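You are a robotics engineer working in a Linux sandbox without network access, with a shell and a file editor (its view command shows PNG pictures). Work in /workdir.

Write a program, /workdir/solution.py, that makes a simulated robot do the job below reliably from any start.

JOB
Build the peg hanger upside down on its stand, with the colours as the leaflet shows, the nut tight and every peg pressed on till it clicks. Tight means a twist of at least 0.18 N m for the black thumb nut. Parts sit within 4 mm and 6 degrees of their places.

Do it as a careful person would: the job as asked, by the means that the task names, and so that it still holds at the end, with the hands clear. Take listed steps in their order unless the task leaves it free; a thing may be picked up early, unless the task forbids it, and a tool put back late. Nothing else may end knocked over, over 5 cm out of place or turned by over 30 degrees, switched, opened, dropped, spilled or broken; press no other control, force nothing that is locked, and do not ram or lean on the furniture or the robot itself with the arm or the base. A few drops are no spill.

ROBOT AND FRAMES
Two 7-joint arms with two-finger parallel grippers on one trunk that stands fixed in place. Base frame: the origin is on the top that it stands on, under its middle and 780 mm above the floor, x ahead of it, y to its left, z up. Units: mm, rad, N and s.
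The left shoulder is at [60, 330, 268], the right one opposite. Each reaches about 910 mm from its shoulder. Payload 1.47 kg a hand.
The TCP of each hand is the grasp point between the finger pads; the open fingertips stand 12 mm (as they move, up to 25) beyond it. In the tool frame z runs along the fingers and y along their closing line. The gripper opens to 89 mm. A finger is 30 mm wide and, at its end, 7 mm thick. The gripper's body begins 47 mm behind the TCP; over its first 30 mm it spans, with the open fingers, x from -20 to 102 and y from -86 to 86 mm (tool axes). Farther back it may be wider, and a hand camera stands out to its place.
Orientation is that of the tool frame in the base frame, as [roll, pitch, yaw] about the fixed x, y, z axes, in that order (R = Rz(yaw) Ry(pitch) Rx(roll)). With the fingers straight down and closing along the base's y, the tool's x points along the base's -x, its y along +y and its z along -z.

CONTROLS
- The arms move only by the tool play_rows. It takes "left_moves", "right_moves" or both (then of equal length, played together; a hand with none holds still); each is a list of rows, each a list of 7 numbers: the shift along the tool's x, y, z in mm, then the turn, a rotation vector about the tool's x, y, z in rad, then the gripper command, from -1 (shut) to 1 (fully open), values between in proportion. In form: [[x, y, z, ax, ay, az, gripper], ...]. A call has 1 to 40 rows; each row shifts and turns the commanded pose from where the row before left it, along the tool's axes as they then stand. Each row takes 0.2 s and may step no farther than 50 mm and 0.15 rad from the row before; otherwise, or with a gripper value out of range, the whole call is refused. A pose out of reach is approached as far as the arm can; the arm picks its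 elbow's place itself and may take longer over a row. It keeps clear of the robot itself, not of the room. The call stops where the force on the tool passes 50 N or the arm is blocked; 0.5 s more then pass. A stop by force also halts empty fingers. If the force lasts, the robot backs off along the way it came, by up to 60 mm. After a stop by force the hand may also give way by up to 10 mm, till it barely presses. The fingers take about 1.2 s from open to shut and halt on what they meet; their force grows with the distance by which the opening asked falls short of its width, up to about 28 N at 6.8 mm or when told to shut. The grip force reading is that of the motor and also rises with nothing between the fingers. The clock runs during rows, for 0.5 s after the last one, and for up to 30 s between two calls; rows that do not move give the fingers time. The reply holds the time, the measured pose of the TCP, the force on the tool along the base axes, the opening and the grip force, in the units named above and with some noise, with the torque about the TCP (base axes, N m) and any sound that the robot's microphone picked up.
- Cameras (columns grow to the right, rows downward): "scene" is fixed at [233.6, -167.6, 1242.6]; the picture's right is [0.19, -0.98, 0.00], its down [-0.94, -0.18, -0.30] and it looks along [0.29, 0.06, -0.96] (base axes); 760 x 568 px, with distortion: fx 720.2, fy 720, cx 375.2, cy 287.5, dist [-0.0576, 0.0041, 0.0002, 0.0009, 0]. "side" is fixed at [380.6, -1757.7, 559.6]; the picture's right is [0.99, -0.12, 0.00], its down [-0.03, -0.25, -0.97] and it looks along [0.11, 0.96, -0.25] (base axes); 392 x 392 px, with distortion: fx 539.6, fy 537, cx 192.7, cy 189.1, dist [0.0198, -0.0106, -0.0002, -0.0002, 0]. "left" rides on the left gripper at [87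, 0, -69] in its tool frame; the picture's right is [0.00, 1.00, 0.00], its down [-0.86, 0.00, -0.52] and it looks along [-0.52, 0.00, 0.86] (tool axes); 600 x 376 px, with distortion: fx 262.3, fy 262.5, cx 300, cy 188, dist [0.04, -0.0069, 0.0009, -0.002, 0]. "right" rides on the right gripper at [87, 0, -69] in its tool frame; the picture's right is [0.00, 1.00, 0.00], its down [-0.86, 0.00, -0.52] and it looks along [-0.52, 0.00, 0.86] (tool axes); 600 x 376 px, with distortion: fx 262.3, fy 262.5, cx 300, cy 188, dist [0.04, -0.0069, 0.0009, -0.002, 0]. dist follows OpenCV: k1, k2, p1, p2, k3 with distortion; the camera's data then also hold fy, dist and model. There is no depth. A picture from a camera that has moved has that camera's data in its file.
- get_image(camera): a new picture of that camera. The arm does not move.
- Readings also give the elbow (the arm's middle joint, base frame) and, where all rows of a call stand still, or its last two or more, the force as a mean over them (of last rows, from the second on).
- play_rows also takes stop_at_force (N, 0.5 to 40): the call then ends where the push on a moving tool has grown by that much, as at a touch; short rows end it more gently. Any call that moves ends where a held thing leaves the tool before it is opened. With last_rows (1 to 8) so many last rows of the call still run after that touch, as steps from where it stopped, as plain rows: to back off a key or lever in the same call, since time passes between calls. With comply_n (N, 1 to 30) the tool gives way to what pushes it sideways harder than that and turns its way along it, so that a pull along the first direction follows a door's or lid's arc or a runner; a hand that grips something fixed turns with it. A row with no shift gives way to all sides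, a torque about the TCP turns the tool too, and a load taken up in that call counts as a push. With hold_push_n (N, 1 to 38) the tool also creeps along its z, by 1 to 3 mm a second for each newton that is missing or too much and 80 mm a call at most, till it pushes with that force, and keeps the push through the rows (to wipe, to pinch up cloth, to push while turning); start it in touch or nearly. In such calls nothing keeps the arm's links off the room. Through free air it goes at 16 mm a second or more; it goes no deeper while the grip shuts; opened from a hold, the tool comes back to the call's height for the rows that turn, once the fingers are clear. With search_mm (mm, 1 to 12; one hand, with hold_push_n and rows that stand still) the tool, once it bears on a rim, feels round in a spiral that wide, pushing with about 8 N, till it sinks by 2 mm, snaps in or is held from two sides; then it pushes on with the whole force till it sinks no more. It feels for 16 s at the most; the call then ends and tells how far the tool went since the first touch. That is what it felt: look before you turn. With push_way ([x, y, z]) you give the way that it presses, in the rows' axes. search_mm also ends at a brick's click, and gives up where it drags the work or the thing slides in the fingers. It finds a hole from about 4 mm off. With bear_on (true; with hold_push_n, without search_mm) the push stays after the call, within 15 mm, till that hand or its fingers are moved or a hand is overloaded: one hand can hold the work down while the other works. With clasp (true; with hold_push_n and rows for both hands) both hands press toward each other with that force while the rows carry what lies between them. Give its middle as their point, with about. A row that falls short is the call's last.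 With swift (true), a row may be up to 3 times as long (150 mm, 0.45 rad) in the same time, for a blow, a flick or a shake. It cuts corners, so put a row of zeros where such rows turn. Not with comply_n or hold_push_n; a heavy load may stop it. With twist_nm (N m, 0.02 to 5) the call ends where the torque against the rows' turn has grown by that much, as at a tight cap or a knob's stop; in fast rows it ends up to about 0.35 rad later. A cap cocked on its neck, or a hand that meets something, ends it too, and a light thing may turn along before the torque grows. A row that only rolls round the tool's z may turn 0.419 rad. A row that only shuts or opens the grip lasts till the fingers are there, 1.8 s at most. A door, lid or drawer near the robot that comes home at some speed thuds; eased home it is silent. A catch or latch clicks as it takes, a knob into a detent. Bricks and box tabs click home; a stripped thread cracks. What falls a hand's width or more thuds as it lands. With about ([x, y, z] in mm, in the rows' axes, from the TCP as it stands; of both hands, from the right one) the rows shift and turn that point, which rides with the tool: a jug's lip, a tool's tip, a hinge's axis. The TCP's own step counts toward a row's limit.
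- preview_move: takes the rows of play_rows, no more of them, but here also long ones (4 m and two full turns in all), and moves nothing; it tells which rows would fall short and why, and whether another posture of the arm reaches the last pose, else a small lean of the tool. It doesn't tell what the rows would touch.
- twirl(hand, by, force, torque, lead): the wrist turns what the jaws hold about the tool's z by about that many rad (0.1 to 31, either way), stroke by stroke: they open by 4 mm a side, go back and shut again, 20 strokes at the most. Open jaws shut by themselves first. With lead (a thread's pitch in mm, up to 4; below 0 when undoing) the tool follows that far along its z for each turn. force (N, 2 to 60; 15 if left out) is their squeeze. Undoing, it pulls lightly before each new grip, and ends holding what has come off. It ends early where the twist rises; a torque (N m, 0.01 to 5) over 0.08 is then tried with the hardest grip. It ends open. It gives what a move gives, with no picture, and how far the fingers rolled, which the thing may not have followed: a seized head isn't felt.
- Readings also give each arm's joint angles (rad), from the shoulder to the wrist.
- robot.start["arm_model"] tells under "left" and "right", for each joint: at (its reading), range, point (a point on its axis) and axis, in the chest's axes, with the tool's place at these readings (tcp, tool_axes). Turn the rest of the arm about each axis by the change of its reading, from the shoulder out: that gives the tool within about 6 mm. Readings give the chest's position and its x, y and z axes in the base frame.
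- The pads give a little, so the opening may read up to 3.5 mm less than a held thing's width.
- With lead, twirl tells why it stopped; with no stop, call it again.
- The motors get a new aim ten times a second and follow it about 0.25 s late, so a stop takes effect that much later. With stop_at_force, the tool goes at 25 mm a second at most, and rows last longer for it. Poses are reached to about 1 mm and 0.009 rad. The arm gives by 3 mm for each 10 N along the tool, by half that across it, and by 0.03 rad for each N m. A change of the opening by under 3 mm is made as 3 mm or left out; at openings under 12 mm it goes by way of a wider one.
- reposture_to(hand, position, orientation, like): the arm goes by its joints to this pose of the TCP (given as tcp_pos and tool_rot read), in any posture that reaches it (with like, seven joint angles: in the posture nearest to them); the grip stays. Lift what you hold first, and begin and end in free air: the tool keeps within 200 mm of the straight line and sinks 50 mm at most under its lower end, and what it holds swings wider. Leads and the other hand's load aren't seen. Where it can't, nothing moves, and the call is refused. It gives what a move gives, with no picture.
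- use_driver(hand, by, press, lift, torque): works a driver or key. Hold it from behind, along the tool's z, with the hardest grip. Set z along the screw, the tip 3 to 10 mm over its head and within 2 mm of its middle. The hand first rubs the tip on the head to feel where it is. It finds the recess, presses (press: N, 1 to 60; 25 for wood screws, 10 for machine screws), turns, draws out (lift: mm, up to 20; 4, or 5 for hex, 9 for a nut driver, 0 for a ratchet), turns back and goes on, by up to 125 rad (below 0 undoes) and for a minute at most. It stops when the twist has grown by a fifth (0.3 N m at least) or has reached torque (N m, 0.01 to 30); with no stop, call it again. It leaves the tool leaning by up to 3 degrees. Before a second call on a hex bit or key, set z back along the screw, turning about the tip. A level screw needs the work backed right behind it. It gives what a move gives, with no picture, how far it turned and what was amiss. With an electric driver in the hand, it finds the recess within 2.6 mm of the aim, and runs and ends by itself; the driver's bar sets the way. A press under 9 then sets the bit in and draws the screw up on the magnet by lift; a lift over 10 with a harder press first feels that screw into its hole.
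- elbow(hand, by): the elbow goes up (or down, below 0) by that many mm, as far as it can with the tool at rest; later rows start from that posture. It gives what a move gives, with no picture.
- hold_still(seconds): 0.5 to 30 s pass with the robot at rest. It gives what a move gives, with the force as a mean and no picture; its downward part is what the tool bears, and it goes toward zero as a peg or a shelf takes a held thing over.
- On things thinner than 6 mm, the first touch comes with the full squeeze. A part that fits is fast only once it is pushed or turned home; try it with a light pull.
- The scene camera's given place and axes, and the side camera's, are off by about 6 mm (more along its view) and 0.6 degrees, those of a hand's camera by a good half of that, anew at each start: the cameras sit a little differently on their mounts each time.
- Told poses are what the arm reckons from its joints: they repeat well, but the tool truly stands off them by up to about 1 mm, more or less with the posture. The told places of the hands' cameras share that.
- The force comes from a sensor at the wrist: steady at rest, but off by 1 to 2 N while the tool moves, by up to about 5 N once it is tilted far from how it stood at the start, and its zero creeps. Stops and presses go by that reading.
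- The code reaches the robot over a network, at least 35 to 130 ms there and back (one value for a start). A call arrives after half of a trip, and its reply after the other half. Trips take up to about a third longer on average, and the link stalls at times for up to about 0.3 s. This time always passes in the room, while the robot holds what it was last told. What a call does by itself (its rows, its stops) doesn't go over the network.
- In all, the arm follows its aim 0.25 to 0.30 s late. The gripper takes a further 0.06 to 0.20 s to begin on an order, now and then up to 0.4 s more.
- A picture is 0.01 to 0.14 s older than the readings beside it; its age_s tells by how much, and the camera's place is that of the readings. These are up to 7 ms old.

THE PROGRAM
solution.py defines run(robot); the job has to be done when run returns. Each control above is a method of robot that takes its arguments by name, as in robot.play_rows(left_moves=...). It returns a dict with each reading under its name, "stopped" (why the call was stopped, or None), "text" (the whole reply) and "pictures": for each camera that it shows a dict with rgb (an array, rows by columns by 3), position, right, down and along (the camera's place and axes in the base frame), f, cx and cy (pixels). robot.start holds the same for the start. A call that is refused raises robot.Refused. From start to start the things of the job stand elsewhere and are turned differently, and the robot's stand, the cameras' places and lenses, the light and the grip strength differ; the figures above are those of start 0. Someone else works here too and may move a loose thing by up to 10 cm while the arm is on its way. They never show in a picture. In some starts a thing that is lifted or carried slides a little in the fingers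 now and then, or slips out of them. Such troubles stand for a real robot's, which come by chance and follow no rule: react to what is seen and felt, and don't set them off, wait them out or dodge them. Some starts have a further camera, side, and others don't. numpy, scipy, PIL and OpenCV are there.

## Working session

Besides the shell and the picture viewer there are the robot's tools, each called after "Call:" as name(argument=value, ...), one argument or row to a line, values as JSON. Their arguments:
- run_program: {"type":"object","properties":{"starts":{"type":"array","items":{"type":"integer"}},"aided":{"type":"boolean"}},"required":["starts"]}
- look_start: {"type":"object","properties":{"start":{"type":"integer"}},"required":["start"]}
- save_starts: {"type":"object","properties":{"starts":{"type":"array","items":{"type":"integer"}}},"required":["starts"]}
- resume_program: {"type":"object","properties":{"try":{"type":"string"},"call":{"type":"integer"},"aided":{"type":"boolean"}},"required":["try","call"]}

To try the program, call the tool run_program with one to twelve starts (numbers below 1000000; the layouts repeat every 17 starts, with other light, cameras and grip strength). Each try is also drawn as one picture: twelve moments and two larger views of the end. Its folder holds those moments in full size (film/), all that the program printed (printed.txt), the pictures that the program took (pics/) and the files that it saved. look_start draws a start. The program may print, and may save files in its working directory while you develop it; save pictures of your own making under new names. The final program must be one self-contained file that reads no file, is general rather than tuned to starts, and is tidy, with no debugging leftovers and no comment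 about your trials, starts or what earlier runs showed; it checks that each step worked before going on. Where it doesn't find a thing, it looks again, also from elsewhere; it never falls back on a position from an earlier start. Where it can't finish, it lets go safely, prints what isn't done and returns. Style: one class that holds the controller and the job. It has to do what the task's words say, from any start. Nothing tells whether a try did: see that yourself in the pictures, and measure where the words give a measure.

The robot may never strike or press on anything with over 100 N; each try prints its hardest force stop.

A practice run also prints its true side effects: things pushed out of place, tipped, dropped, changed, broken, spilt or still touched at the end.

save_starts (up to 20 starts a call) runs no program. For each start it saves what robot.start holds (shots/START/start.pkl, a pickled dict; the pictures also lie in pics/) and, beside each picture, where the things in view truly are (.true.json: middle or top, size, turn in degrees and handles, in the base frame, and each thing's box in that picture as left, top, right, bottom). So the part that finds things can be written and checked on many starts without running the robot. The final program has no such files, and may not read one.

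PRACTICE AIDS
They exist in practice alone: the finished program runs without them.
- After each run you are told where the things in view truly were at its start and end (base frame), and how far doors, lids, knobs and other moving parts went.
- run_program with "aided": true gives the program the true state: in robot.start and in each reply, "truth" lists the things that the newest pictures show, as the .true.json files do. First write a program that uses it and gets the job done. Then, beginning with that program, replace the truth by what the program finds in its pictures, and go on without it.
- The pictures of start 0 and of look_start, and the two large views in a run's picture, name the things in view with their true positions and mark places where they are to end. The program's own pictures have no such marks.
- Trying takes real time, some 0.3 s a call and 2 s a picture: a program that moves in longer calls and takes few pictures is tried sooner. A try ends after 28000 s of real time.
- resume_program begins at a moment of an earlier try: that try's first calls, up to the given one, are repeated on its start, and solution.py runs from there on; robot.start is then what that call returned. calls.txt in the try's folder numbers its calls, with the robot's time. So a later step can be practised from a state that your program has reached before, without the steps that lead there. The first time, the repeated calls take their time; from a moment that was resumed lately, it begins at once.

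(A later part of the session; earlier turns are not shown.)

```bash
cd /workdir/dev; python sm.py 047 | tr '|' '\n' | cut -c1-900; awk '/> straighten/{p=1} p' ../runs/047_start1032/trace.txt | grep -E "skews|= plan|= swing|= release|False" | cut -c1-200 | tail -60
```

```text
== 047_start1032 Not done: arms not lined up. / calls 747 pics 27 time 1681.5 cpu 11

 blue@563: g(c191,p-56) L1 REGRIP@588 snap24 
 straight@610: [-2.8 -1.2 1.3 -1. ] -[-0.3 -0.3] [-0.1 -0.5 1.9 -0.5] -[-0.9 0.3] [-1.8 -2.4 -0.4 -2.3] -[-0.7 -0.5] [-0.2 0.5 1.3 -0.6] -[-1.3 -0.5] [-1.2 -0.6 0.1 -1.6] -[-0.6 -0.7] [-0.4 0.3 1. -0.4] -[-1.5 -0.7] [-1.2 -0.6 0.2 -1.3] -[-0.9 0. ] [-0.3 0.4 1.2 0.1] -[-1.1 -0.4] [-1.1 -0.5 0.2 -0.9] -[-1.1 -0. ] [-0.3 0.5 1.2 0.2] -[-0.8 0.3] [-1. -0.3 0.4 -0.7] -[-1. 0.] F true-1 -1 0 -1 h[-1.0] ~
 = plan blueP(496.7 95.9 100.1 y87.0 t0.0)s0.97 -> grasp(c0 o26 T(0.0 0.0 60.1 y-180.0 p-0 r-0))  pic 7 0.0s
 = swing ~ -> None 4.78 pic 7 0.0s
 = swing ~ -> None -2.00 pic 7 0.0s
 = release -> blueP(490.4 95.8 99.8 y89.9 t0.2)s0.97  pic 7 0.0s
   skews [-0.1 -0.5  1.9 -0.5] stray - hub [-0.9  0.3] TRUE [(0, 0), (1, -1), (2, 2), (3, -1)] [0.0]
 = plan blueP(492.6 -168.7 99.9 y-88.5 t0.0)s1.01 -> grasp(c5 o26 T(-2.4 0.0 59.9 y0.0 p10 r-0))  pic 9 0.0s
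 = swing ~ -> None -3.89 pic 9 0.0s
 = swing ~ -> None 2.00 pic 9 0.0s
 = release -> blueP(487.7 -169.2 100.4 y-90.6 t0.2)s1.01  pic 9 0.0s
   skews [-1.8 -2.4 -0.4 -2.3] stray - hub [-0.7 -0.5] TRUE [(0, -2), (1, -3), (2, -1), (3, -2)] [-2.0]
 = plan blueP(356.9 -31.5 100.2 y177.3 t0.0)s1.01 -> grasp(c0 o26 T(-0.0 0.0 60.1 y180.0 p-0 r-0))  pic 11 0.0s
 = swing ~ -> None 4.37 pic 11 0.0s
 = swing ~ -> None -2.00 pic 11 0.0s
 = release -> blueP(356.6 -37.4 100.0 y179.6 t0.3)s1.01  pic 11 0.0s
   skews [-0.2  0.5  1.3 -0.6] stray - hub [-1.3 -0.5] TRUE [(0, 0), (1, 0), (2, 1), (3, -1)] [0.0]
 = plan blueP(491.6 -169.5 99.9 y-89.1 t0.0)s1.01 -> grasp(c5 o26 T(-2.4 -0.0 59.9 y0.0 p10 r-0))  pic 13 0.0s
 = swing ~ -> None -3.33 pic 13 0.0s
 = swing ~ -> None 2.00 pic 13 0.0s
 = release -> blueP(488.3 -169.9 100.0 y-90.9 t0.3)s1.01  pic 13 0.0s
   skews [-1.2 -0.6  0.1 -1.6] stray - hub [-0.6 -0.7] TRUE [(0, -1), (1, -1), (2, 0), (3, -2)] [-1.0]
 = plan blueP(622.5 -41.4 100.0 y-1.5 t0.0)s1.04 -> grasp(c5 o26 T(-2.4 0.0 59.9 y-0.0 p10 r-0))  pic 15 0.0s
 = swing ~ -> None 3.59 pic 15 0.0s
 = swing ~ -> None -2.00 pic 15 0.0s
 = release -> blueP(622.3 -38.5 100.2 y0.1 t0.3)s1.04  pic 15 0.0s
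   skews [-0.4  0.3  1.  -0.4] stray - hub [-1.5 -0.7] TRUE [(0, 0), (1, 0), (2, 1), (3, -1)] [-1.0]
 = plan blueP(490.8 -169.6 99.9 y-89.3 t0.0)s1.01 -> grasp(c5 o26 T(-2.4 -0.0 59.9 y0.0 p10 r-0))  pic 17 0.0s
 = swing ~ -> None -0.63 pic 17 0.0s
 = release -> blueP(489.1 -169.3 99.6 y-90.0 t0.2)s1.01  pic 17 0.0s
   skews [-1.2 -0.6  0.2 -1.3] stray - hub [-0.9  0. ] TRUE [(0, -1), (1, -1), (2, 0), (3, -1)] [-1.0]
 = plan blueP(622.0 -40.6 99.9 y-1.3 t0.0)s1.04 -> grasp(c5 o26 T(-2.4 -0.0 59.9 y-0.0 p10 r-0))  pic 19 0.0s
 = swing ~ -> None 3.33 pic 19 0.0s
 = swing ~ -> None -2.00 pic 19 0.0s
 = release -> blueP(622.1 -37.7 99.8 y0.3 t0.2)s1.04  pic 19 0.0s
   skews [-0.3  0.4  1.2  0.1] stray - hub [-1.1 -0.4] TRUE [(0, 0), (1, 0), (2, 1), (3, 0)] [0.0]
 = plan blueP(491.3 -169.4 99.9 y-89.2 t0.0)s1.01 -> grasp(c5 o26 T(-2.4 -0.0 59.9 y0.0 p10 r0))  pic 21 0.0s
 = swing ~ -> None -0.79 pic 21 0.0s
 = release -> blueP(489.1 -168.9 99.8 y-90.3 t0.1)s1.01  pic 21 0.0s
   skews [-1.1 -0.5  0.2 -0.9] stray - hub [-1.1 -0. ] TRUE [(0, -1), (1, -1), (2, 0), (3, -1)] [-1.0]
 = plan blueP(492.7 95.6 100.1 y88.8 t0.0)s0.97 -> grasp(c0 o26 T(-0.0 0.0 60.1 y-180.0 p-0 r-0))  pic 23 0.0s
 = swing ~ -> None 0.79 pic 23 0.0s
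 = release -> blueP(491.6 95.9 100.0 y89.4 t0.4)s0.97  pic 23 0.0s
   skews [-0.3  0.5  1.2  0.2] stray - hub [-0.8  0.3] TRUE [(0, 0), (1, 0), (2, 1), (3, 0)] [0.0]
 = plan blueP(491.2 -168.8 99.9 y-89.1 t0.0)s1.01 -> grasp(c5 o26 T(-2.4 -0.0 59.9 y0.0 p10 r-0))  pic 25 0.0s
 = swing ~ -> None -0.81 pic 25 0.0s
 = release -> blueP(489.5 -169.1 100.1 y-89.7 t0.1)s1.01  pic 25 0.0s
   skews [-1.  -0.3  0.4 -0.7] stray - hub [-1.  0.] TRUE [(0, -1), (1, -1), (2, 0), (3, -1)] [-1.0]
< straighten -> False  pic 27 7.2s
```

```bash
cd /workdir/dev; ls; cat build.sh; wc -l a_head.py b_see.py c_move.py d_job.py; grep -n "BACKLASH" *.py | grep -v _v
```

```text
a_head.py
a_head_v10.py
a_head_v11.py
a_head_v3.py
a_head_v4.py
a_head_v5.py
a_head_v6.py
a_head_v7.py
a_head_v8.py
a_head_v9.py
b_see.py
b_see_v10.py
b_see_v11.py
b_see_v3.py
b_see_v4.py
b_see_v5.py
b_see_v6.py
b_see_v7.py
b_see_v8.py
b_see_v9.py
ba.py
base.py
build.sh
c_move.py
c_move_v10.py
c_move_v11.py
c_move_v3.py
c_move_v4.py
c_move_v5.py
c_move_v6.py
c_move_v7.py
c_move_v8.py
c_move_v9.py
cal_all.py
cams4.pkl
ch1.py
ch2.py
ch3.py
ch4.py
ch5.py
ch6.py
clr.py
colours.pkl
core.py
crops.py
d_job.py
d_job_swivel.py
d_job_v10.py
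d_job_v11.py
d_job_v3.py
d_job_v4.py
d_job_v5.py
d_job_v6.py
d_job_v7.py
d_job_v8.py
d_job_v9.py
data.py
det.py
draw.py
e1.py
e10.py
e11.py
e12.py
e13.py
e14.py
e15.py
e16.py
e17.py
e18.py
e19.py
e2.py
e20.py
e21.py
e22.py
e23.py
e24.py
e25.py
e3.py
e4.py
e5.py
e6.py
e6b.py
e7.py
e8.py
e9.py
ed.py
elb.py
f1.py
f2.py
fix.pkl
fixglob.py
h1.py
h2.py
h3.py
h4.py
h5.py
h6.py
inhand.py
inpeg.py
kin.py
leaf.py
lie.pkl
lie.py
lie2.pkl
lie3.pkl
lie4.pkl
lie4.py
m1.py
m2.py
mk.py
mounts.pkl
n1.py
n2.py
o1.txt
o2.txt
off.py
p.sh
p_feel.py
p_flip.py
p_hub.py
p_nut.py
p_play.py
p_socket.py
p_swivel.py
p_swivel2.py
plan_test.py
r1.py
r2.py
r2_0.pkl
r2_0.txt
r2_1.pkl
r2_1.txt
r3.py
r4.py
r5.py
r5_0.txt
r5_1.txt
rl.py
s1.py
s2.py
s3.py
s4.py
s5.py
s6.py
s7.py
s8.py
sm.py
solution_v11_final.py
t1.py
t10.py
t11.py
t2.py
t3.py
t6.py
t7.py
t8.py
t9.py
tr.sh
tw.py
tw2.py
util.py
v1.py
y_inject.py
yaws.py
z_debug.py
z_debug_v4.py
#!/bin/bash
cd /workdir/dev; cat a_head.py b_see.py c_move.py d_job.py > ../solution.py
[ "$1" = final ] || cat z_debug.py >> ../solution.py
[ "$1" = inject ] && { echo "_SEED=${2:-0}"; cat y_inject.py; } >> ../solution.py
python -m py_compile ../solution.py && wc -l ../solution.py
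  395 a_head.py
  454 b_see.py
  393 c_move.py
  510 d_job.py
 1752 total
a_head.py:273:HUB_PLAY, SKEW_LIMIT, BACKLASH = 2 * DEGREE, 0.9 * DEGREE, 0.35 * DEGREE
d_job.py:444:                    self.swing(self.hub[:3, 3], -(max(skews) + min(skews)) / 2 - np.sign(skew) * BACKLASH)
d_job_swivel.py:436:                    self.swing(self.hub[:3, 3], -(max(skews) + min(skews)) / 2 - np.sign(skew) * BACKLASH)
```

```bash
cd /workdir/dev; cat a_head.py; cat d_job.py
```

```text
"""Builds the peg hanger upside down on its stand, with one hand and its camera at a time.

Poses are 4 x 4 matrices in the base frame; lengths are in mm, angles in rad, forces in N.
Each part is a few convex shapes whose outlines are fitted to the edges in the pictures,
and a few boxes that keep the hand clear of it.
"""
import contextlib
import heapq
import itertools
from types import SimpleNamespace

import cv2
import numpy as np
from scipy.spatial.transform import Rotation

X, Y, Z = np.eye(3)
DEGREE = np.pi / 180
QUARTER = np.pi / 2
inverse, norm = np.linalg.inv, np.linalg.norm


def frame(position=(0, 0, 0), turn=(0, 0, 0)):
    """A pose from a position and a rotation vector."""
    pose = np.eye(4)
    pose[:3, :3] = cv2.Rodrigues(np.array(turn, float))[0]
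    pose[:3, 3] = position
    return pose


def spin(angle):
    return frame(turn=angle * Z)


def shifted(pose, shift):
    return frame(shift) @ pose


def carry(pose, points):
    return np.asarray(points, float) @ pose[:3, :3].T + pose[:3, 3]


def turn_of(pose):
    return Rotation.from_matrix(pose[:3, :3]).as_rotvec()


def apart(first, second):
    return norm(first[:3, 3] - second[:3, 3])


def unit(vectors):
    return vectors / (norm(vectors, axis=-1, keepdims=True) + 1e-12)


def ramp(value, low, high):
    return np.clip((value - low) / (high - low), 0, 1)


def heading(vector):
    return np.arctan2(vector[1], vector[0])


def wrap(angle, period=2 * np.pi):
    return (angle + period / 2) % period - period / 2


def pointing_down(yaw, lean=(0, 0, 0)):
    """A tool with its x toward yaw, leaning by a rotation vector in its own axes."""
    return spin(yaw) @ frame(turn=np.pi * X) @ frame(turn=lean)


def yaw_and_lean(tool):
    lean = -unit(np.cross(Z, -tool[2, :3])) * np.arccos(np.clip(-tool[2, 2], -1, 1))
    return heading((tool @ frame(turn=-lean))[:, 0]), lean


def lies(pose):
    """Whether a part lies on its side."""
    return abs(pose[2, 2]) < 0.6


def propped(pose):
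    """Whether a part leans on something."""
    return abs(pose[2, :3]).max() < np.cos(5 * DEGREE)


def backed(tool, distance, rise=0.0):
    return shifted(tool @ frame(-distance * Z), rise * Z)


def steps_through(poses, step, turn_step=0.14):
    """Closely spaced poses on straight lines from the first pose through the others."""
    steps = list(poses[:1])
    for start, end in zip(poses, poses[1:]):
        change = inverse(start) @ end
        count = int(max(apart(start, end) / step, norm(turn_of(change)) / turn_step)) + 1
        steps += [start @ frame(k / count * change[:3, 3], k / count * turn_of(change)) for k in range(1, count + 1)]
    return steps


def rows_through(poses, opening, step=45.0, turn_step=0.14):
    steps = steps_through(poses, step, turn_step)
    changes = [inverse(start) @ end for start, end in zip(steps, steps[1:])]
    return np.round([[*change[:3, 3], *turn_of(change), 2 * opening / FULL_OPENING - 1] for change in changes],
                    6).tolist()


def without(things, thing):
    return [other for other in things if other is not thing]


def cheapest(options, *extras):
    """The option with the least cost, and that cost; an extra cost is worked out only where it matters."""
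    queue = sorted((option.cost, index, 0) for index, option in enumerate(options))
    while queue and queue[0][0] < np.inf:
        cost, index, stage = heapq.heappop(queue)
        if stage == len(extras):
            return options[index], cost
        heapq.heappush(queue, (cost + extras[stage](options[index]), index, stage + 1))
    return None, np.inf


def block(xs, ys, zs, yaw=0.0):
    """The corners of a box."""
    return carry(spin(yaw), list(itertools.product(xs, ys, zs)))


def drum(radius, zs, x=0.0, y=0.0):
    """Points on the rims of an upright cylinder."""
    angles = np.linspace(0, 2 * np.pi, 48, endpoint=False)
    return np.array([(x + radius * np.cos(a), y + radius * np.sin(a), z) for z in zs for a in angles])


def drum_blocks(radius, zs):
    return [block((-radius, radius), (-0.42 * radius, 0.42 * radius), zs, k * QUARTER / 2) for k in range(4)]


def solids(blocks):
    """Boxes as their centres, unit axes and half sizes."""
    corners = np.reshape(blocks, (-1, 8, 3))
    edges = corners[:, [4, 2, 1]] - corners[:, :1]
    return corners.mean(1), unit(edges), norm(edges, axis=2) / 2


def gap(first, second):
    """A lower bound of the distance between two sets of boxes, below 0 where they overlap."""
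    (centre_a, axes_a, half_a), (centre_b, axes_b, half_b) = solids(first), solids(second)
    near = norm(centre_a[:, None] - centre_b, axis=2) - norm(half_a, axis=1)[:, None] - norm(half_b, axis=1)
    a, b = np.nonzero(near < 50)
    crossed = np.cross(axes_a[a, :, None], axes_b[b, None]).reshape(-1, 9, 3)
    ways = np.concatenate([axes_a[a], axes_b[b], unit(crossed + 1e-6 * axes_a[a, :1])], axis=1)
    spans = np.concatenate([axes_a[a] * half_a[a, :, None], axes_b[b] * half_b[b, :, None]], axis=1)
    between = abs(ways @ (centre_b[b] - centre_a[a])[..., None])[..., 0]
    return (between - abs(ways @ spans.transpose(0, 2, 1)).sum(2)).max(1).min(initial=50.0)


def hidden(eye, points, blocks, margin=1.5):
    """Which points lie behind one of the boxes, seen from the eye."""
    result, rays = np.zeros(len(points), bool), (points - eye).T
    for centre, axes, half in zip(*solids(blocks)):
        start, way = (axes @ (eye - centre))[:, None], axes @ rays + 1e-9
        first, second = ((side * (half[:, None] + margin) - start) / way for side in (-1, 1))
        enter, leave = np.minimum(first, second).max(0), np.maximum(first, second).min(0)
        result |= (enter < leave) & (enter < 1) & (leave > 0)
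    return result


def fingertip(opening):
    """How far the fingers stand beyond the TCP."""
    return np.interp(opening, (0, 14, 26, 40, 60, 66, 89), (24.3, 25.2, 25.0, 24.2, 21.2, 19.5, 12.2))


def finger_blocks(opening, tip=None):
    tip, inner = tip or fingertip(opening), opening / 2
    knuckle = np.interp(opening, (0, 26, 40, 66, 89), (50, 61, 67, 76, 83))
    back = np.interp(opening, (0, 26, 40, 66, 89), (38, 43, 48, 56, 66))
    root = fingertip(opening)
    return [block(xs, (side * inner, side * outer), zs) for side in (-1, 1) for xs, outer, zs in (
        ((-15, 15), inner + 7, (root - 11, tip)),
        ((-15, 15), inner + 13, (root - 38, tip - 11)),
        ((-15, 15), inner + 18, (-80, tip - 36)),
        ((-9, 9), (inner + 22 + knuckle) / 2, (-80, root - 48)),
        ((-9, 9), knuckle, (-120, 12 - back)))]


def greyness(red, blue, far, near):
    return ramp(np.hypot(red + 0.17, blue - 0.33), far, near)


def or_glaring(plain, washed_out, brightness):
    """A colour counts also where the lamp's glare has made it pale."""
    return np.minimum(plain + washed_out * ramp(brightness, -0.1, 0.1), 1)


def share_of_peak(values):
    return values / (values.max(1, keepdims=True) + 0.03)


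# How much a pixel belongs to a colour, from its log ratios red/green and blue/green and its
# log brightness, each taken against the board's wood. The last three compare along a line.
COLOURS = {
    'wood': lambda r, b, v: ramp(np.hypot(r, 0.7 * b), 0.16, 0.07),
    'green': lambda r, b, v: ramp(-r - 0.7 * np.maximum(b, 0), 0.1, 0.5),
    'yellow': lambda r, b, v: or_glaring(ramp(-b, 0.1, 0.5), ramp(np.hypot(r + 0.16, 0.45 * b + 0.04), 0.14, 0.07), v),
    'blue': lambda r, b, v: or_glaring(ramp(b, 0.42, 0.65), ramp(b - r, 0.58, 0.7), v - 0.05),
    'red': lambda r, b, v: or_glaring(ramp(r, 0.4, 0.7), ramp(r, 0.03, 0.13) * ramp(b, 0.13, 0.25), v + 0.38),
    'brown': lambda r, b, v: ramp(4 * r - 0.6 * v, 0.1, 1.0),
    'pale': lambda r, b, v: ramp(v + np.minimum(r, 0), -0.4, 0.3),
    'paper': lambda r, b, v: ramp(np.hypot(r + 0.12, b - 0.23), 0.2, 0.07) * ramp(v, -0.6, -0.2),
    'grey': lambda r, b, v: greyness(r, b, 0.34, 0.06),
    'plain grey': lambda r, b, v: greyness(r, b, 0.18, 0.07) * ramp(v, -0.9, -0.55),
    'black': lambda r, b, v: np.maximum(greyness(r, b, 0.2, 0.04), ramp(v, -0.8, -1.4)),
    'lit grey': lambda r, b, v: share_of_peak(greyness(r, b, 0.34, 0.06) * np.exp(v)),
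    'light': lambda r, b, v: ramp(v - v.max(1, keepdims=True), -0.5, 0),
    'dark': lambda r, b, v: ramp(v - v.min(1, keepdims=True), 0.7, 0),
}

# The hand's body, its rear box, the camera with its strut, and the wrist, in the tool frame.
HAND = [block((-23, 31), (-51, 51), (-150, -45)), block((-58, 0), (-21, 21), (-150, -80)),
        block((72, 110), (-14, 14), (-150, -62)), block((0, 80), (-14, 14), (-150, -88)),
        block((-45, 45), (-45, 45), (-300, -120))]
# The arm's span to its wrist; the wrist lies this far behind the TCP and this far aside.
ARM_SPAN, WRIST_BEHIND, WRIST_ASIDE = 632, 247, 76
# The arm's two links, and the forearm's housing, whose axis rises over the line from the wrist to the elbow.
UPPER_ARM, LOWER_ARM, FOREARM_KINK = 298, 351, 12.7 * DEGREE
FOREARM = drum_blocks(80, (-20, 190))
# Where the hands wait, counted from their shoulders.
REST = {'left': (480, 70, 140), 'right': (440, -200, 140)}
CROSSING_HEIGHTS = (150, 185, 220, 255, 290, 340)
FULL_OPENING, HOVER, LOOKOUT, PRESS_LIMIT = 89, 65, 60, 39
# How high over its seat a part counts as down, and how much higher a peg may stay before it is pressed.
SEATED, PEG_SLACK = 2.6, 1.0
# The share of a part's outline that the pictures have to confirm.
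LEAST_SCORE = 0.62
# The twist, in N m, that the nut is run down with, and the twist that it then has to bear.
NUT_TORQUE, PROOF_TORQUE = 0.25, 0.22
# Where a part is tried on its seat, one try after the other.
NUDGES = [(0, 0), (0, 0.8), (0, -0.8), (1.2, 0), (-1.2, 0), (0, 1.7), (0, -1.7), (2.4, 0), (-2.4, 0)]
PITCHES = np.radians([0, 10, -10, 20, -20, 28, -30, 34, 40, 46, 55])
STEEP = np.cos(57 * DEGREE)
# How much wider than the part the fingers open, how much higher and farther aside they stay, and what that costs.
FINGER_SETTINGS = ((14, 0, 0, 0), (7, 0, 0, 8), (7, 3, 0, 16), (7, 5, 0, 24), (7, 2, 7, 28), (7, 2, -7, 28))

# The stand's frame lies in the middle of the hub's plate, with its x along the board.
STAND_HEIGHT, BOARD_THICKNESS = 80, 9
BOARD_X, BOARD_Y = (-370, 370), (-180, 140)
STAND = [block((-40, 40), (-40, 40), (-STAND_HEIGHT, -8))] + [
    block((108, 128), (-14, 14), (-STAND_HEIGHT, 0), (k + 0.5) * QUARTER) for k in range(4)]
STAND_OUTLINES = [(shape, 'brown') for shape in STAND] + [
    (drum(2.4, (-5, -2), 35.8 * np.cos(a), 35.8 * np.sin(a)), 'pale')
    for a in np.radians([22.5, -22.5, 90, -90, 157.5, -157.5])]
# Points on the board, and in a band round it.
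BOARD_FIELD = np.array([(x, y, -STAND_HEIGHT) for x in range(*BOARD_X, 10) for y in range(*BOARD_Y, 10)]) + (5, 5, 0)
BOARD_BORDER = np.array([
    (x, y, -STAND_HEIGHT) for x in range(BOARD_X[0] - 35, BOARD_X[1] + 36, 10)
    for y in range(BOARD_Y[0] - 35, BOARD_Y[1] + 36, 10)
    if not (BOARD_X[0] < x < BOARD_X[1] and BOARD_Y[0] < y < BOARD_Y[1])])
GROUND = [block(BOARD_X, BOARD_Y, (-30, 0)), block((-900, 900), (-900, 900), (-60, -BOARD_THICKNESS))]

# Camera places: x, y, height, and the tool's yaw and pitch in degrees. Those round the stand have their x
# pointing away from the shoulder.
BOARD_VIEWS = [(-200, -40, 320, 0, 10), (200, -20, 300, 0, 25), (-330, -60, 320, -150, 0)]
STAND_VIEWS = [(-40, -60, 320, 0, 10), (-110, 20, 310, 90, 15), (60, -90, 310, -90, 15), (-70, -20, 205, -140, 0),
               (0, -70, 205, -90, 0), (10, -50, 205, 0, 0), (-30, 0, 240, 0, 30), (-10, 70, 205, 90, 0)]
HANGER_VIEWS = [(0, -110, 280, -90, 0), (0, 110, 280, 90, 0), (110, 0, 280, 0, 0), (-90, 40, 280, 140, 0)]
# The spots that a lost part is looked for from, and the yaws and pitches that the tool may take there.
SEARCH_SPOTS = [(x, y, 0) for x in (-360, -180, 0, 180, 360) for y in (-150, 50)]
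SEARCH_HEIGHT, SEARCH_ATTITUDES = 270, [(0, 25), (0, 35), (90, 20), (-90, 20), (0, 10)]

# The hub's frame has its x toward a pin. Heights are those of a part's underside over the plate.
PIN_RADIUS, ARM_HOLE, ARM_STUDS = 21, -59, (-5, 53)
# How far the hub can turn either way in the stand, how far an arm may point off its aim, and how much of a
# swing is lost in the give of the hand and the peg.
HUB_PLAY, SKEW_LIMIT, BACKLASH = 2 * DEGREE, 0.9 * DEGREE, 0.35 * DEGREE
DISC_HEIGHT, NUT_HEIGHT, THREAD_START, STEM_HEIGHT, STUD_HEIGHT, THREAD_PITCH = 12, 20, 28, 35, 8, 1.25
ARM_SEATS = [spin(k * QUARTER) @ frame((PIN_RADIUS - ARM_HOLE) * X) for k in range(4)]
HUB = drum_blocks(32, (-8, 5)) + [block((-4, 4), (-4, 4), (0, STEM_HEIGHT + STUD_HEIGHT))]
HUB_RIM = [(drum(32, (-8, 0)), 'green')]
HUB_OUTLINES = HUB_RIM + [(block((18.5, 29.8), (8 * side, 10 * side), (4.2, 4.21), k * QUARTER), 'light')
                          for k in range(4) for side in (-1, 1)]

# The leaflet's frame lies in the middle of its foot, with its y up the sheet.
LEAFLET_WIDTH, LEAFLET_LENGTH, LEAFLET_SLOPE = 420, 297, 58.4 * DEGREE
SHEET = block((-LEAFLET_WIDTH / 2, LEAFLET_WIDTH / 2), (0, LEAFLET_LENGTH), (-3, 0))
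LEAFLET_PROP = carry(frame(turn=-LEAFLET_SLOPE * X), block((-210, 210), (165, 260), (0, 260)))
# How far up the sheet the finished hanger is drawn, and the hues of its red, yellow and blue pegs.
DRAWING_Y, INK_HUES = 56, np.radians([0, -62, 118])

ARM_BODY = block((-67.5, 67.5), (-7, 7), (0, 12))
# An arm that is set down on a long edge with this much heel falls onto its underside.
HEEL = 40 * DEGREE

PEG_COLOURS = ('red', 'yellow', 'blue')
PEG_SHAPE = np.vstack([drum(5.3, (0,))] + [block((-half, half), (-6, 6), (z,))
                                           for half, z in ((7.5, 12), (6.5, 50), (3, 60))])
PEG_PIN = block((-3, 3), (-3, 3), (0, 8))
# A lying peg looks much the same on its other side, and end for end.
END_FOR_END = frame(60 * Z, np.pi * X)
PEG_TWINS = [end @ spin(roll) for end in (np.eye(4), END_FOR_END) for roll in (0, QUARTER)]
DIAMETERS = [spin(k * 15 * DEGREE)[:3, 0] for k in range(12)]
UPRIGHT = [np.eye(4)]


def tipped(angle, directions):
    return [spin(2 * np.pi * k / directions) @ frame(turn=angle * DEGREE * Y) for k in range(directions)]


# A part's frame lies in the middle of its underside. Entry is how high over its seat it may first touch.
# A look is the heights where its colour is looked for, a footprint of half length, half width and corner
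# radius, and the attitudes that it may have there. A handle is a point, the closing line, the width
# there, how far the pads may reach beyond the point, and a cost.
PARTS = {
    'arm': SimpleNamespace(
        height=12, entry=9, colour='plain grey', turning=(0.1, 0.2, 0.1),
        looks=[((10,), (67.5, 7, 0), UPRIGHT),
               ((10,), (67.5, 7, 0), [frame(turn=roll * DEGREE * X) for roll in (30, -30, 90, -90)])],
        handles=[((x, 0, 6), Y, 14, 9, abs(x + 15) / 2) for x in (-50, -38, -26, -15, -4, 8, 20, 35, 50)]
        + [((ARM_STUDS[0], 0, 17), line, 4.5, 3.5, 90) for line in DIAMETERS],
        blocks=[ARM_BODY] + [block((x - 2.3, x + 2.3), (-2.3, 2.3), (12, 20)) for x in ARM_STUDS],
< truncated lines 319-605 >
...part(self.aim, lookout) < 110 and norm(turn_of(inverse(self.aim) @ lookout)) < 0.8
            if not (self.play([lookout], 20) if near else self.travel(lookout)):
                seats = without(seats, seat)
            elif self.still_holding():
                view = self.take_view()
                if not self.measure_grip(view):
                    break
                self.measure_seat(seat, view)
                self.heard = ''
                height = self.lower(self.place_of(seat) @ frame((*nudge, 0)), entry)
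                for _ in range(2):
                    if self.still_holding() and SEATED < height < entry + 2 and not self.clicked:
                        height -= self.feel_in()
                if self.still_holding() and (-5 < height < highest or self.clicked):
                    return seat
                if height > entry + 12:
                    self.failed_poses.append(self.tool_on(seat, part))
                    seats = without(seats, seat)
                self.play([backed(self.aim, 0, max(entry + 10 - height, 5))], 4)
            if not self.still_holding():
                break
        return None

    def press(self):
        """Push down harder and harder till the peg clicks, giving way to the sideways load."""
        start, unloaded, pushed = self.tool, self.force, np.zeros(3)
        load = np.zeros(3)
        while not self.clicked and load[2] < PRESS_LIMIT and start[2, 3] - self.tool[2, 3] < 6:
            shift = np.append(load[:2] / 2, -3.5)
            self.push(shift)
            pushed += shift
            load = self.force - unloaded
        self.push(-pushed)
        self.aim = self.tool
        return self.clicked

    def push(self, shift):
        rows = rows_through([self.aim] + [shifted(self.aim, shift)] * 3, self.opening, 6)
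        self.call('play_rows', **self.moves(rows))

    def press_from_above(self, peg):
        """Press on the top of a peg with shut fingers, where the grip on its sides has not made it click."""
        top = carry(peg.pose, (PARTS[peg.name].height + fingertip(0)) * Z)
        tool, self.opening = shifted(pointing_down(self.bearing(peg.pose)), top), 0
        if self.travel(backed(tool, 25)):
            self.creep(backed(tool, -6), 2, 3)
            self.press()
            self.play([backed(self.aim, 25)], 10)
        return self.clicked

    def regrip_and_press(self, peg):
        """Grip a peg anew that stands loose on its stud, turn it as the leaflet draws it and press it on."""
        obstacles, twist = self.obstacles(but=peg), -wrap(heading((inverse(peg.seat.on.pose) @ peg.pose)[:, 0]), np.pi)

        def way(grasp):
            return [peg.pose @ spin(angle) @ inverse(grasp.grip) for angle in np.linspace(0, twist, 13)]

        def strain(grasp):
            fingers = finger_blocks(grasp.opening, fingertip(grasp.width))
            return max(self.strain(tool, fingers, obstacles) for tool in way(grasp)[::3])

        grasp, _ = cheapest(list(self.grasps(peg)), strain,
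                            lambda grasp: self.reach_cost(backed(way(grasp)[0], HOVER), *way(grasp)[::3]))
        if grasp and self.hover(peg, grasp) and self.close_on(peg, grasp):
            self.play(way(grasp), 2, stop_at_force=10)
            self.aim = self.tool
            peg.fast = self.press()
            self.release()
            peg.seat.offset = peg.seat.offset @ spin(heading((inverse(self.place_of(peg.seat)) @ peg.pose)[:, 0]))
            self.inspect()

    def skew(self, pose):
        """How far an arm points off its aim. Tightening turns the hub to the end of its play, but not the arms."""
        off_diagonal = wrap(heading(pose[:, 0]) - heading(self.stand[:, 0]) - QUARTER / 2, QUARTER)
        return off_diagonal if self.tight else off_diagonal + HUB_PLAY

    def swing(self, pivot, angle):
        """Turn what the hand holds about an upright axis."""
        self.creep(frame(pivot) @ spin(angle) @ frame(-pivot) @ self.tool, 1, 10)

    def aim_arm(self):
        """Swing the loose arm in the hand about its pin."""
        pose = self.tool @ self.held.grip
        self.swing(carry(pose, ARM_HOLE * X), -self.skew(pose))

    def inspect(self):
        """Look at the hanger from two sides, in doubt from four, measure it anew and note what sits on its seat."""
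        views = []
        for places in (HANGER_VIEWS[:2], HANGER_VIEWS[2:]):
            views += self.views_over(self.facing(self.stand), places)
            if self.tight:
                self.measure_hanger(views)
            else:
                self.measure_hub(views)
            for part in self.built:
                part.seated = self.sits(part, views)
            if all(part.seated for part in self.built):
                return
        if self.built_parts('disc') and not any(arm.seated for arm in self.built_parts('arm')):
            raise RuntimeError('the hanger has left its place on the stand')

    def mount(self, name):
        """Fetch a part, put it on a free seat and see that it sits there.

        A nut has to be gripped level. A peg is not pressed while it is turned askew or held by its tapered socket.
        """
        for _ in range(8):
            seats = self.free_seats(name)
            self.fetch(name, seats)
            seat = None if name == 'nut' and propped(self.held.pose) else self.insert(seats)
            if seat is None:
                if self.held:
                    self.put_aside()
                continue
            if name == 'arm':
                self.aim_arm()
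            awkward = seat.cost or inverse(self.held.grip)[2, 3] < PARTS[name].height / 2
            clicked = name in PEG_COLOURS and (self.clicked if awkward else self.press())
            part = self.release()
            part.seat, part.seated, part.fast = seat, False, clicked or name not in PEG_COLOURS
            self.built.append(part)
            self.inspect()
            strays = [other for other in (self.built if name == 'arm' else [part]) if not (other.seated or clicked)]
            if not strays:
                if awkward and not part.fast:
                    self.regrip_and_press(part)
                part.fast = part.fast or self.press_from_above(part)
                return
            for other in strays:
                self.built = without(self.built, other)
                self.loose.append(other)
        raise RuntimeError(f'the {name} part does not go onto its seat')

    # The job

    def survey(self):
        """Find the stand and the parts, and read the pegs' colours off the leaflet."""
        self.use(self.right)
        for overhead in (True, False, True):
            for guess in self.guess_stands(self.take_view(overhead))[:2]:
                self.stand = self.hub = guess
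                self.wood, self.hand.mount_error = {}, np.eye(4)
                views = self.views_over(self.board, BOARD_VIEWS) + self.views_over(self.facing(guess), STAND_VIEWS)
                colours = self.calibrate(views) and self.find_leaflet(views) and self.read_leaflet(views)
                if colours:
                    self.needed.update(zip(colours, (1, 4, 4)))
                    for name in self.needed:
                        self.find(name, views)
                    self.pins = [carry(part.pose, PEG_PIN) for part in self.loose if part.name in PEG_COLOURS]
                    return
        raise RuntimeError('the stand and the leaflet are not to be seen')

    def match_hands(self):
        """Calibrate the left hand's camera too, and make that hand find the stand where the right one does."""
        self.use(self.left)
        stand, hub = self.stand, self.hub
        for _ in range(2):
            confirmed = self.calibrate(self.views_over(self.facing(stand), STAND_VIEWS))
            seen, self.stand, self.hub = self.stand, stand, hub
            if confirmed:
                self.hand.offset = stand @ inverse(seen)
                self.aim = self.hand.offset @ self.aim
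                self.use(self.right)
                return
        raise RuntimeError('the left hand does not see the stand')

    def clear_round_stand(self):
        """Move the parts aside that the hand could not reach well once the arms are on."""
        arms = self.blocks_of(SimpleNamespace(name='arm', pose=self.hub @ offset) for offset in ARM_SEATS)

        def hemmed_in(part):
            return part.name not in PEG_COLOURS and self.grasp_cost(part, arms) >= max(45, self.grasp_cost(part) + 10)

        for _ in range(12):
            for name in self.needed:
                if self.missing(name) > 0:
                    self.hunt(name, self.board @ frame(BOARD_X[0] * X))
            part = min(filter(hemmed_in, self.loose), key=self.grasp_cost, default=None)
            if part is None:
                break
            if self.pick(part):
                self.put_aside()

    def bears_twist(self):
        """Grip the nut and turn it on slowly; True if it stands the proof torque."""
        self.set_opening(0)
        self.call('play_rows', **self.moves([[0, 0, 0, 0, 0, 0.004, -1]] * 40), twist_nm=PROOF_TORQUE)
        self.aim = self.tool
        return 'torque grew' in (self.reading['stopped'] or '')

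    def tighten(self):
        """Run the nut down the thread, gripping it anew about its measured axis each time."""
        nut, = self.built_parts('nut')
        for _ in range(9):
            tool = shifted(pointing_down(self.bearing(nut.pose)), nut.pose[:3, 3] + (fingertip(28) + 4) * Z)
            self.opening = 42
            if not (self.travel(backed(tool, HOVER)) and
                    self.measure_built(nut, [self.take_view()], (1.5, 1.5, 1, 0, 0, 0))):
                continue
            tool[:3, 3] = nut.pose[:3, 3] + (fingertip(28) + 4) * Z
            if self.creep(backed(tool, 25)) and self.creep(backed(tool, 10), 3) and self.creep(tool, 2):
                self.call('twirl', hand=self.hand.name, by=13, lead=THREAD_PITCH, torque=NUT_TORQUE)
                self.aim, self.opening = self.tool, self.width
                travel = nut.pose[2, 3] - self.hub[2, 3] - NUT_HEIGHT
                sunk = min(self.reading['fingers rolled'] * THREAD_PITCH / (2 * np.pi), travel)
                nut.pose = shifted(nut.pose, -sunk * Z)
                self.tight = 'torque asked for' in self.reading['text'] and travel - sunk < 2.5 and self.bears_twist()
                self.set_opening(42)
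            self.play([backed(self.aim, HOVER)], 15)
            if self.tight:
                self.hub = shifted(self.stand @ spin(QUARTER / 2 - HUB_PLAY), (self.hub - self.stand)[:3, 3])
                nut.seat.offset = frame(NUT_HEIGHT * Z, -QUARTER / 2 * Z)
                nut.pose = self.place_of(nut.seat)
                self.inspect()
                return
        raise RuntimeError('the nut does not come tight')

    def straighten(self):
        """Swing the arms, the worst first, till they all point where they should; False if that fails.

        A clamped arm takes the hanger along. Where it is out of line with the others, it is led by its outer
        peg to the end of the hub's play, where it lines up with the hub, and from there back to the middle.
        """
        for _ in range(10):
            skews = [self.skew(arm.pose) for arm in self.built_parts('arm')]
            skew, arm = max(zip(skews, self.built_parts('arm')), key=lambda pair: abs(pair[0]))
            if abs(skew) < SKEW_LIMIT:
                return True
            handle = [arm, *self.pegs_on(arm)][-1]
            grasp = self.plan(handle)
            if grasp and self.hover(handle, grasp) and self.close_on(handle, grasp):
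                if not self.tight:
                    self.aim_arm()
                elif np.ptp(skews) < 1.7 * SKEW_LIMIT:
                    self.swing(self.hub[:3, 3], -(max(skews) + min(skews)) / 2 - np.sign(skew) * BACKLASH)
                else:
                    for angle in (-skew - np.sign(skew) * HUB_PLAY, np.sign(skew) * HUB_PLAY):
                        self.swing(self.hub[:3, 3], angle)
                    arm.pose = self.place_of(arm.seat)
                self.release()
            self.inspect()
        return False

    def free_seats(self, name):
        """The seats for the next part of that name; a peg is best turned as the leaflet draws it."""
        def seats(on, offset, turns, cost=0):
            return [SimpleNamespace(on=on, offset=offset @ spin(turn * DEGREE), cost=cost) for turn in turns]

        if name == 'arm':
            free = [offset for offset in ARM_SEATS if all(apart(offset, arm.seat.offset) > 1 for arm in self.built)]
            return seats(None, free[0], (0,))
        if name not in PEG_COLOURS:
            return seats(None, frame({'disc': DISC_HEIGHT, 'nut': THREAD_START}[name] * Z), range(0, 360, 15))
        ring = [colour for colour in self.needed if colour in PEG_COLOURS].index(name)
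        stud = frame((ARM_STUDS[ring - 1], 0, PARTS['arm'].height) if ring else (STEM_HEIGHT - NUT_HEIGHT) * Z)
        return [seat for on in self.built_parts('arm' if ring else 'nut')
                if all(peg.name != name for peg in self.pegs_on(on))
                for seat in seats(on, stud, (0, 180)) + seats(on, stud, (45, 90, 135, 225, 270, 315), 50)]

    def build(self):
        """The leaflet's steps: the arms, the disc, the nut, then the pegs from the middle outward."""
        if self.leaflet is None:
            self.survey()
            self.match_hands()
        for name in self.needed:
            while self.unbuilt(name):
                if name == 'arm':
                    self.clear_round_stand()
                self.mount(name)
            if name == 'nut' and not self.tight:
                self.straighten()
                self.tighten()
        self.straight = self.straighten()

    def withdraw(self):
        """Set down what the hand still holds and take the hand well clear."""
        if self.still_holding():
            try:
                self.put_aside()
            except RuntimeError:
                self.lower(self.rested(self.held.name, self.tool @ self.held.grip, self.tool[:3, 3]), 0)
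                self.release()
        self.park()

    def not_done(self):
        items = [f'{self.unbuilt(name)} x {name} not mounted' for name in self.needed if self.unbuilt(name)]
        items += [f'{part.name} part not seen on its seat' for part in self.built if not part.seated]
        items += [f'{part.name} peg not clicked on' for part in self.built if not part.fast]
        return items + ['nut not tight'] * (not self.tight) + ['arms not lined up'] * (not self.straight)

    def run(self):
        for step in (self.build, self.withdraw):
            try:
                step()
            except Exception as trouble:
                print(f'Stopped: {trouble}.')
        print(f'Not done: {", ".join(self.not_done())}.' if self.not_done() else 'The peg hanger is built.')


def run(robot):
    PegHangerBuilder(robot).run()
```

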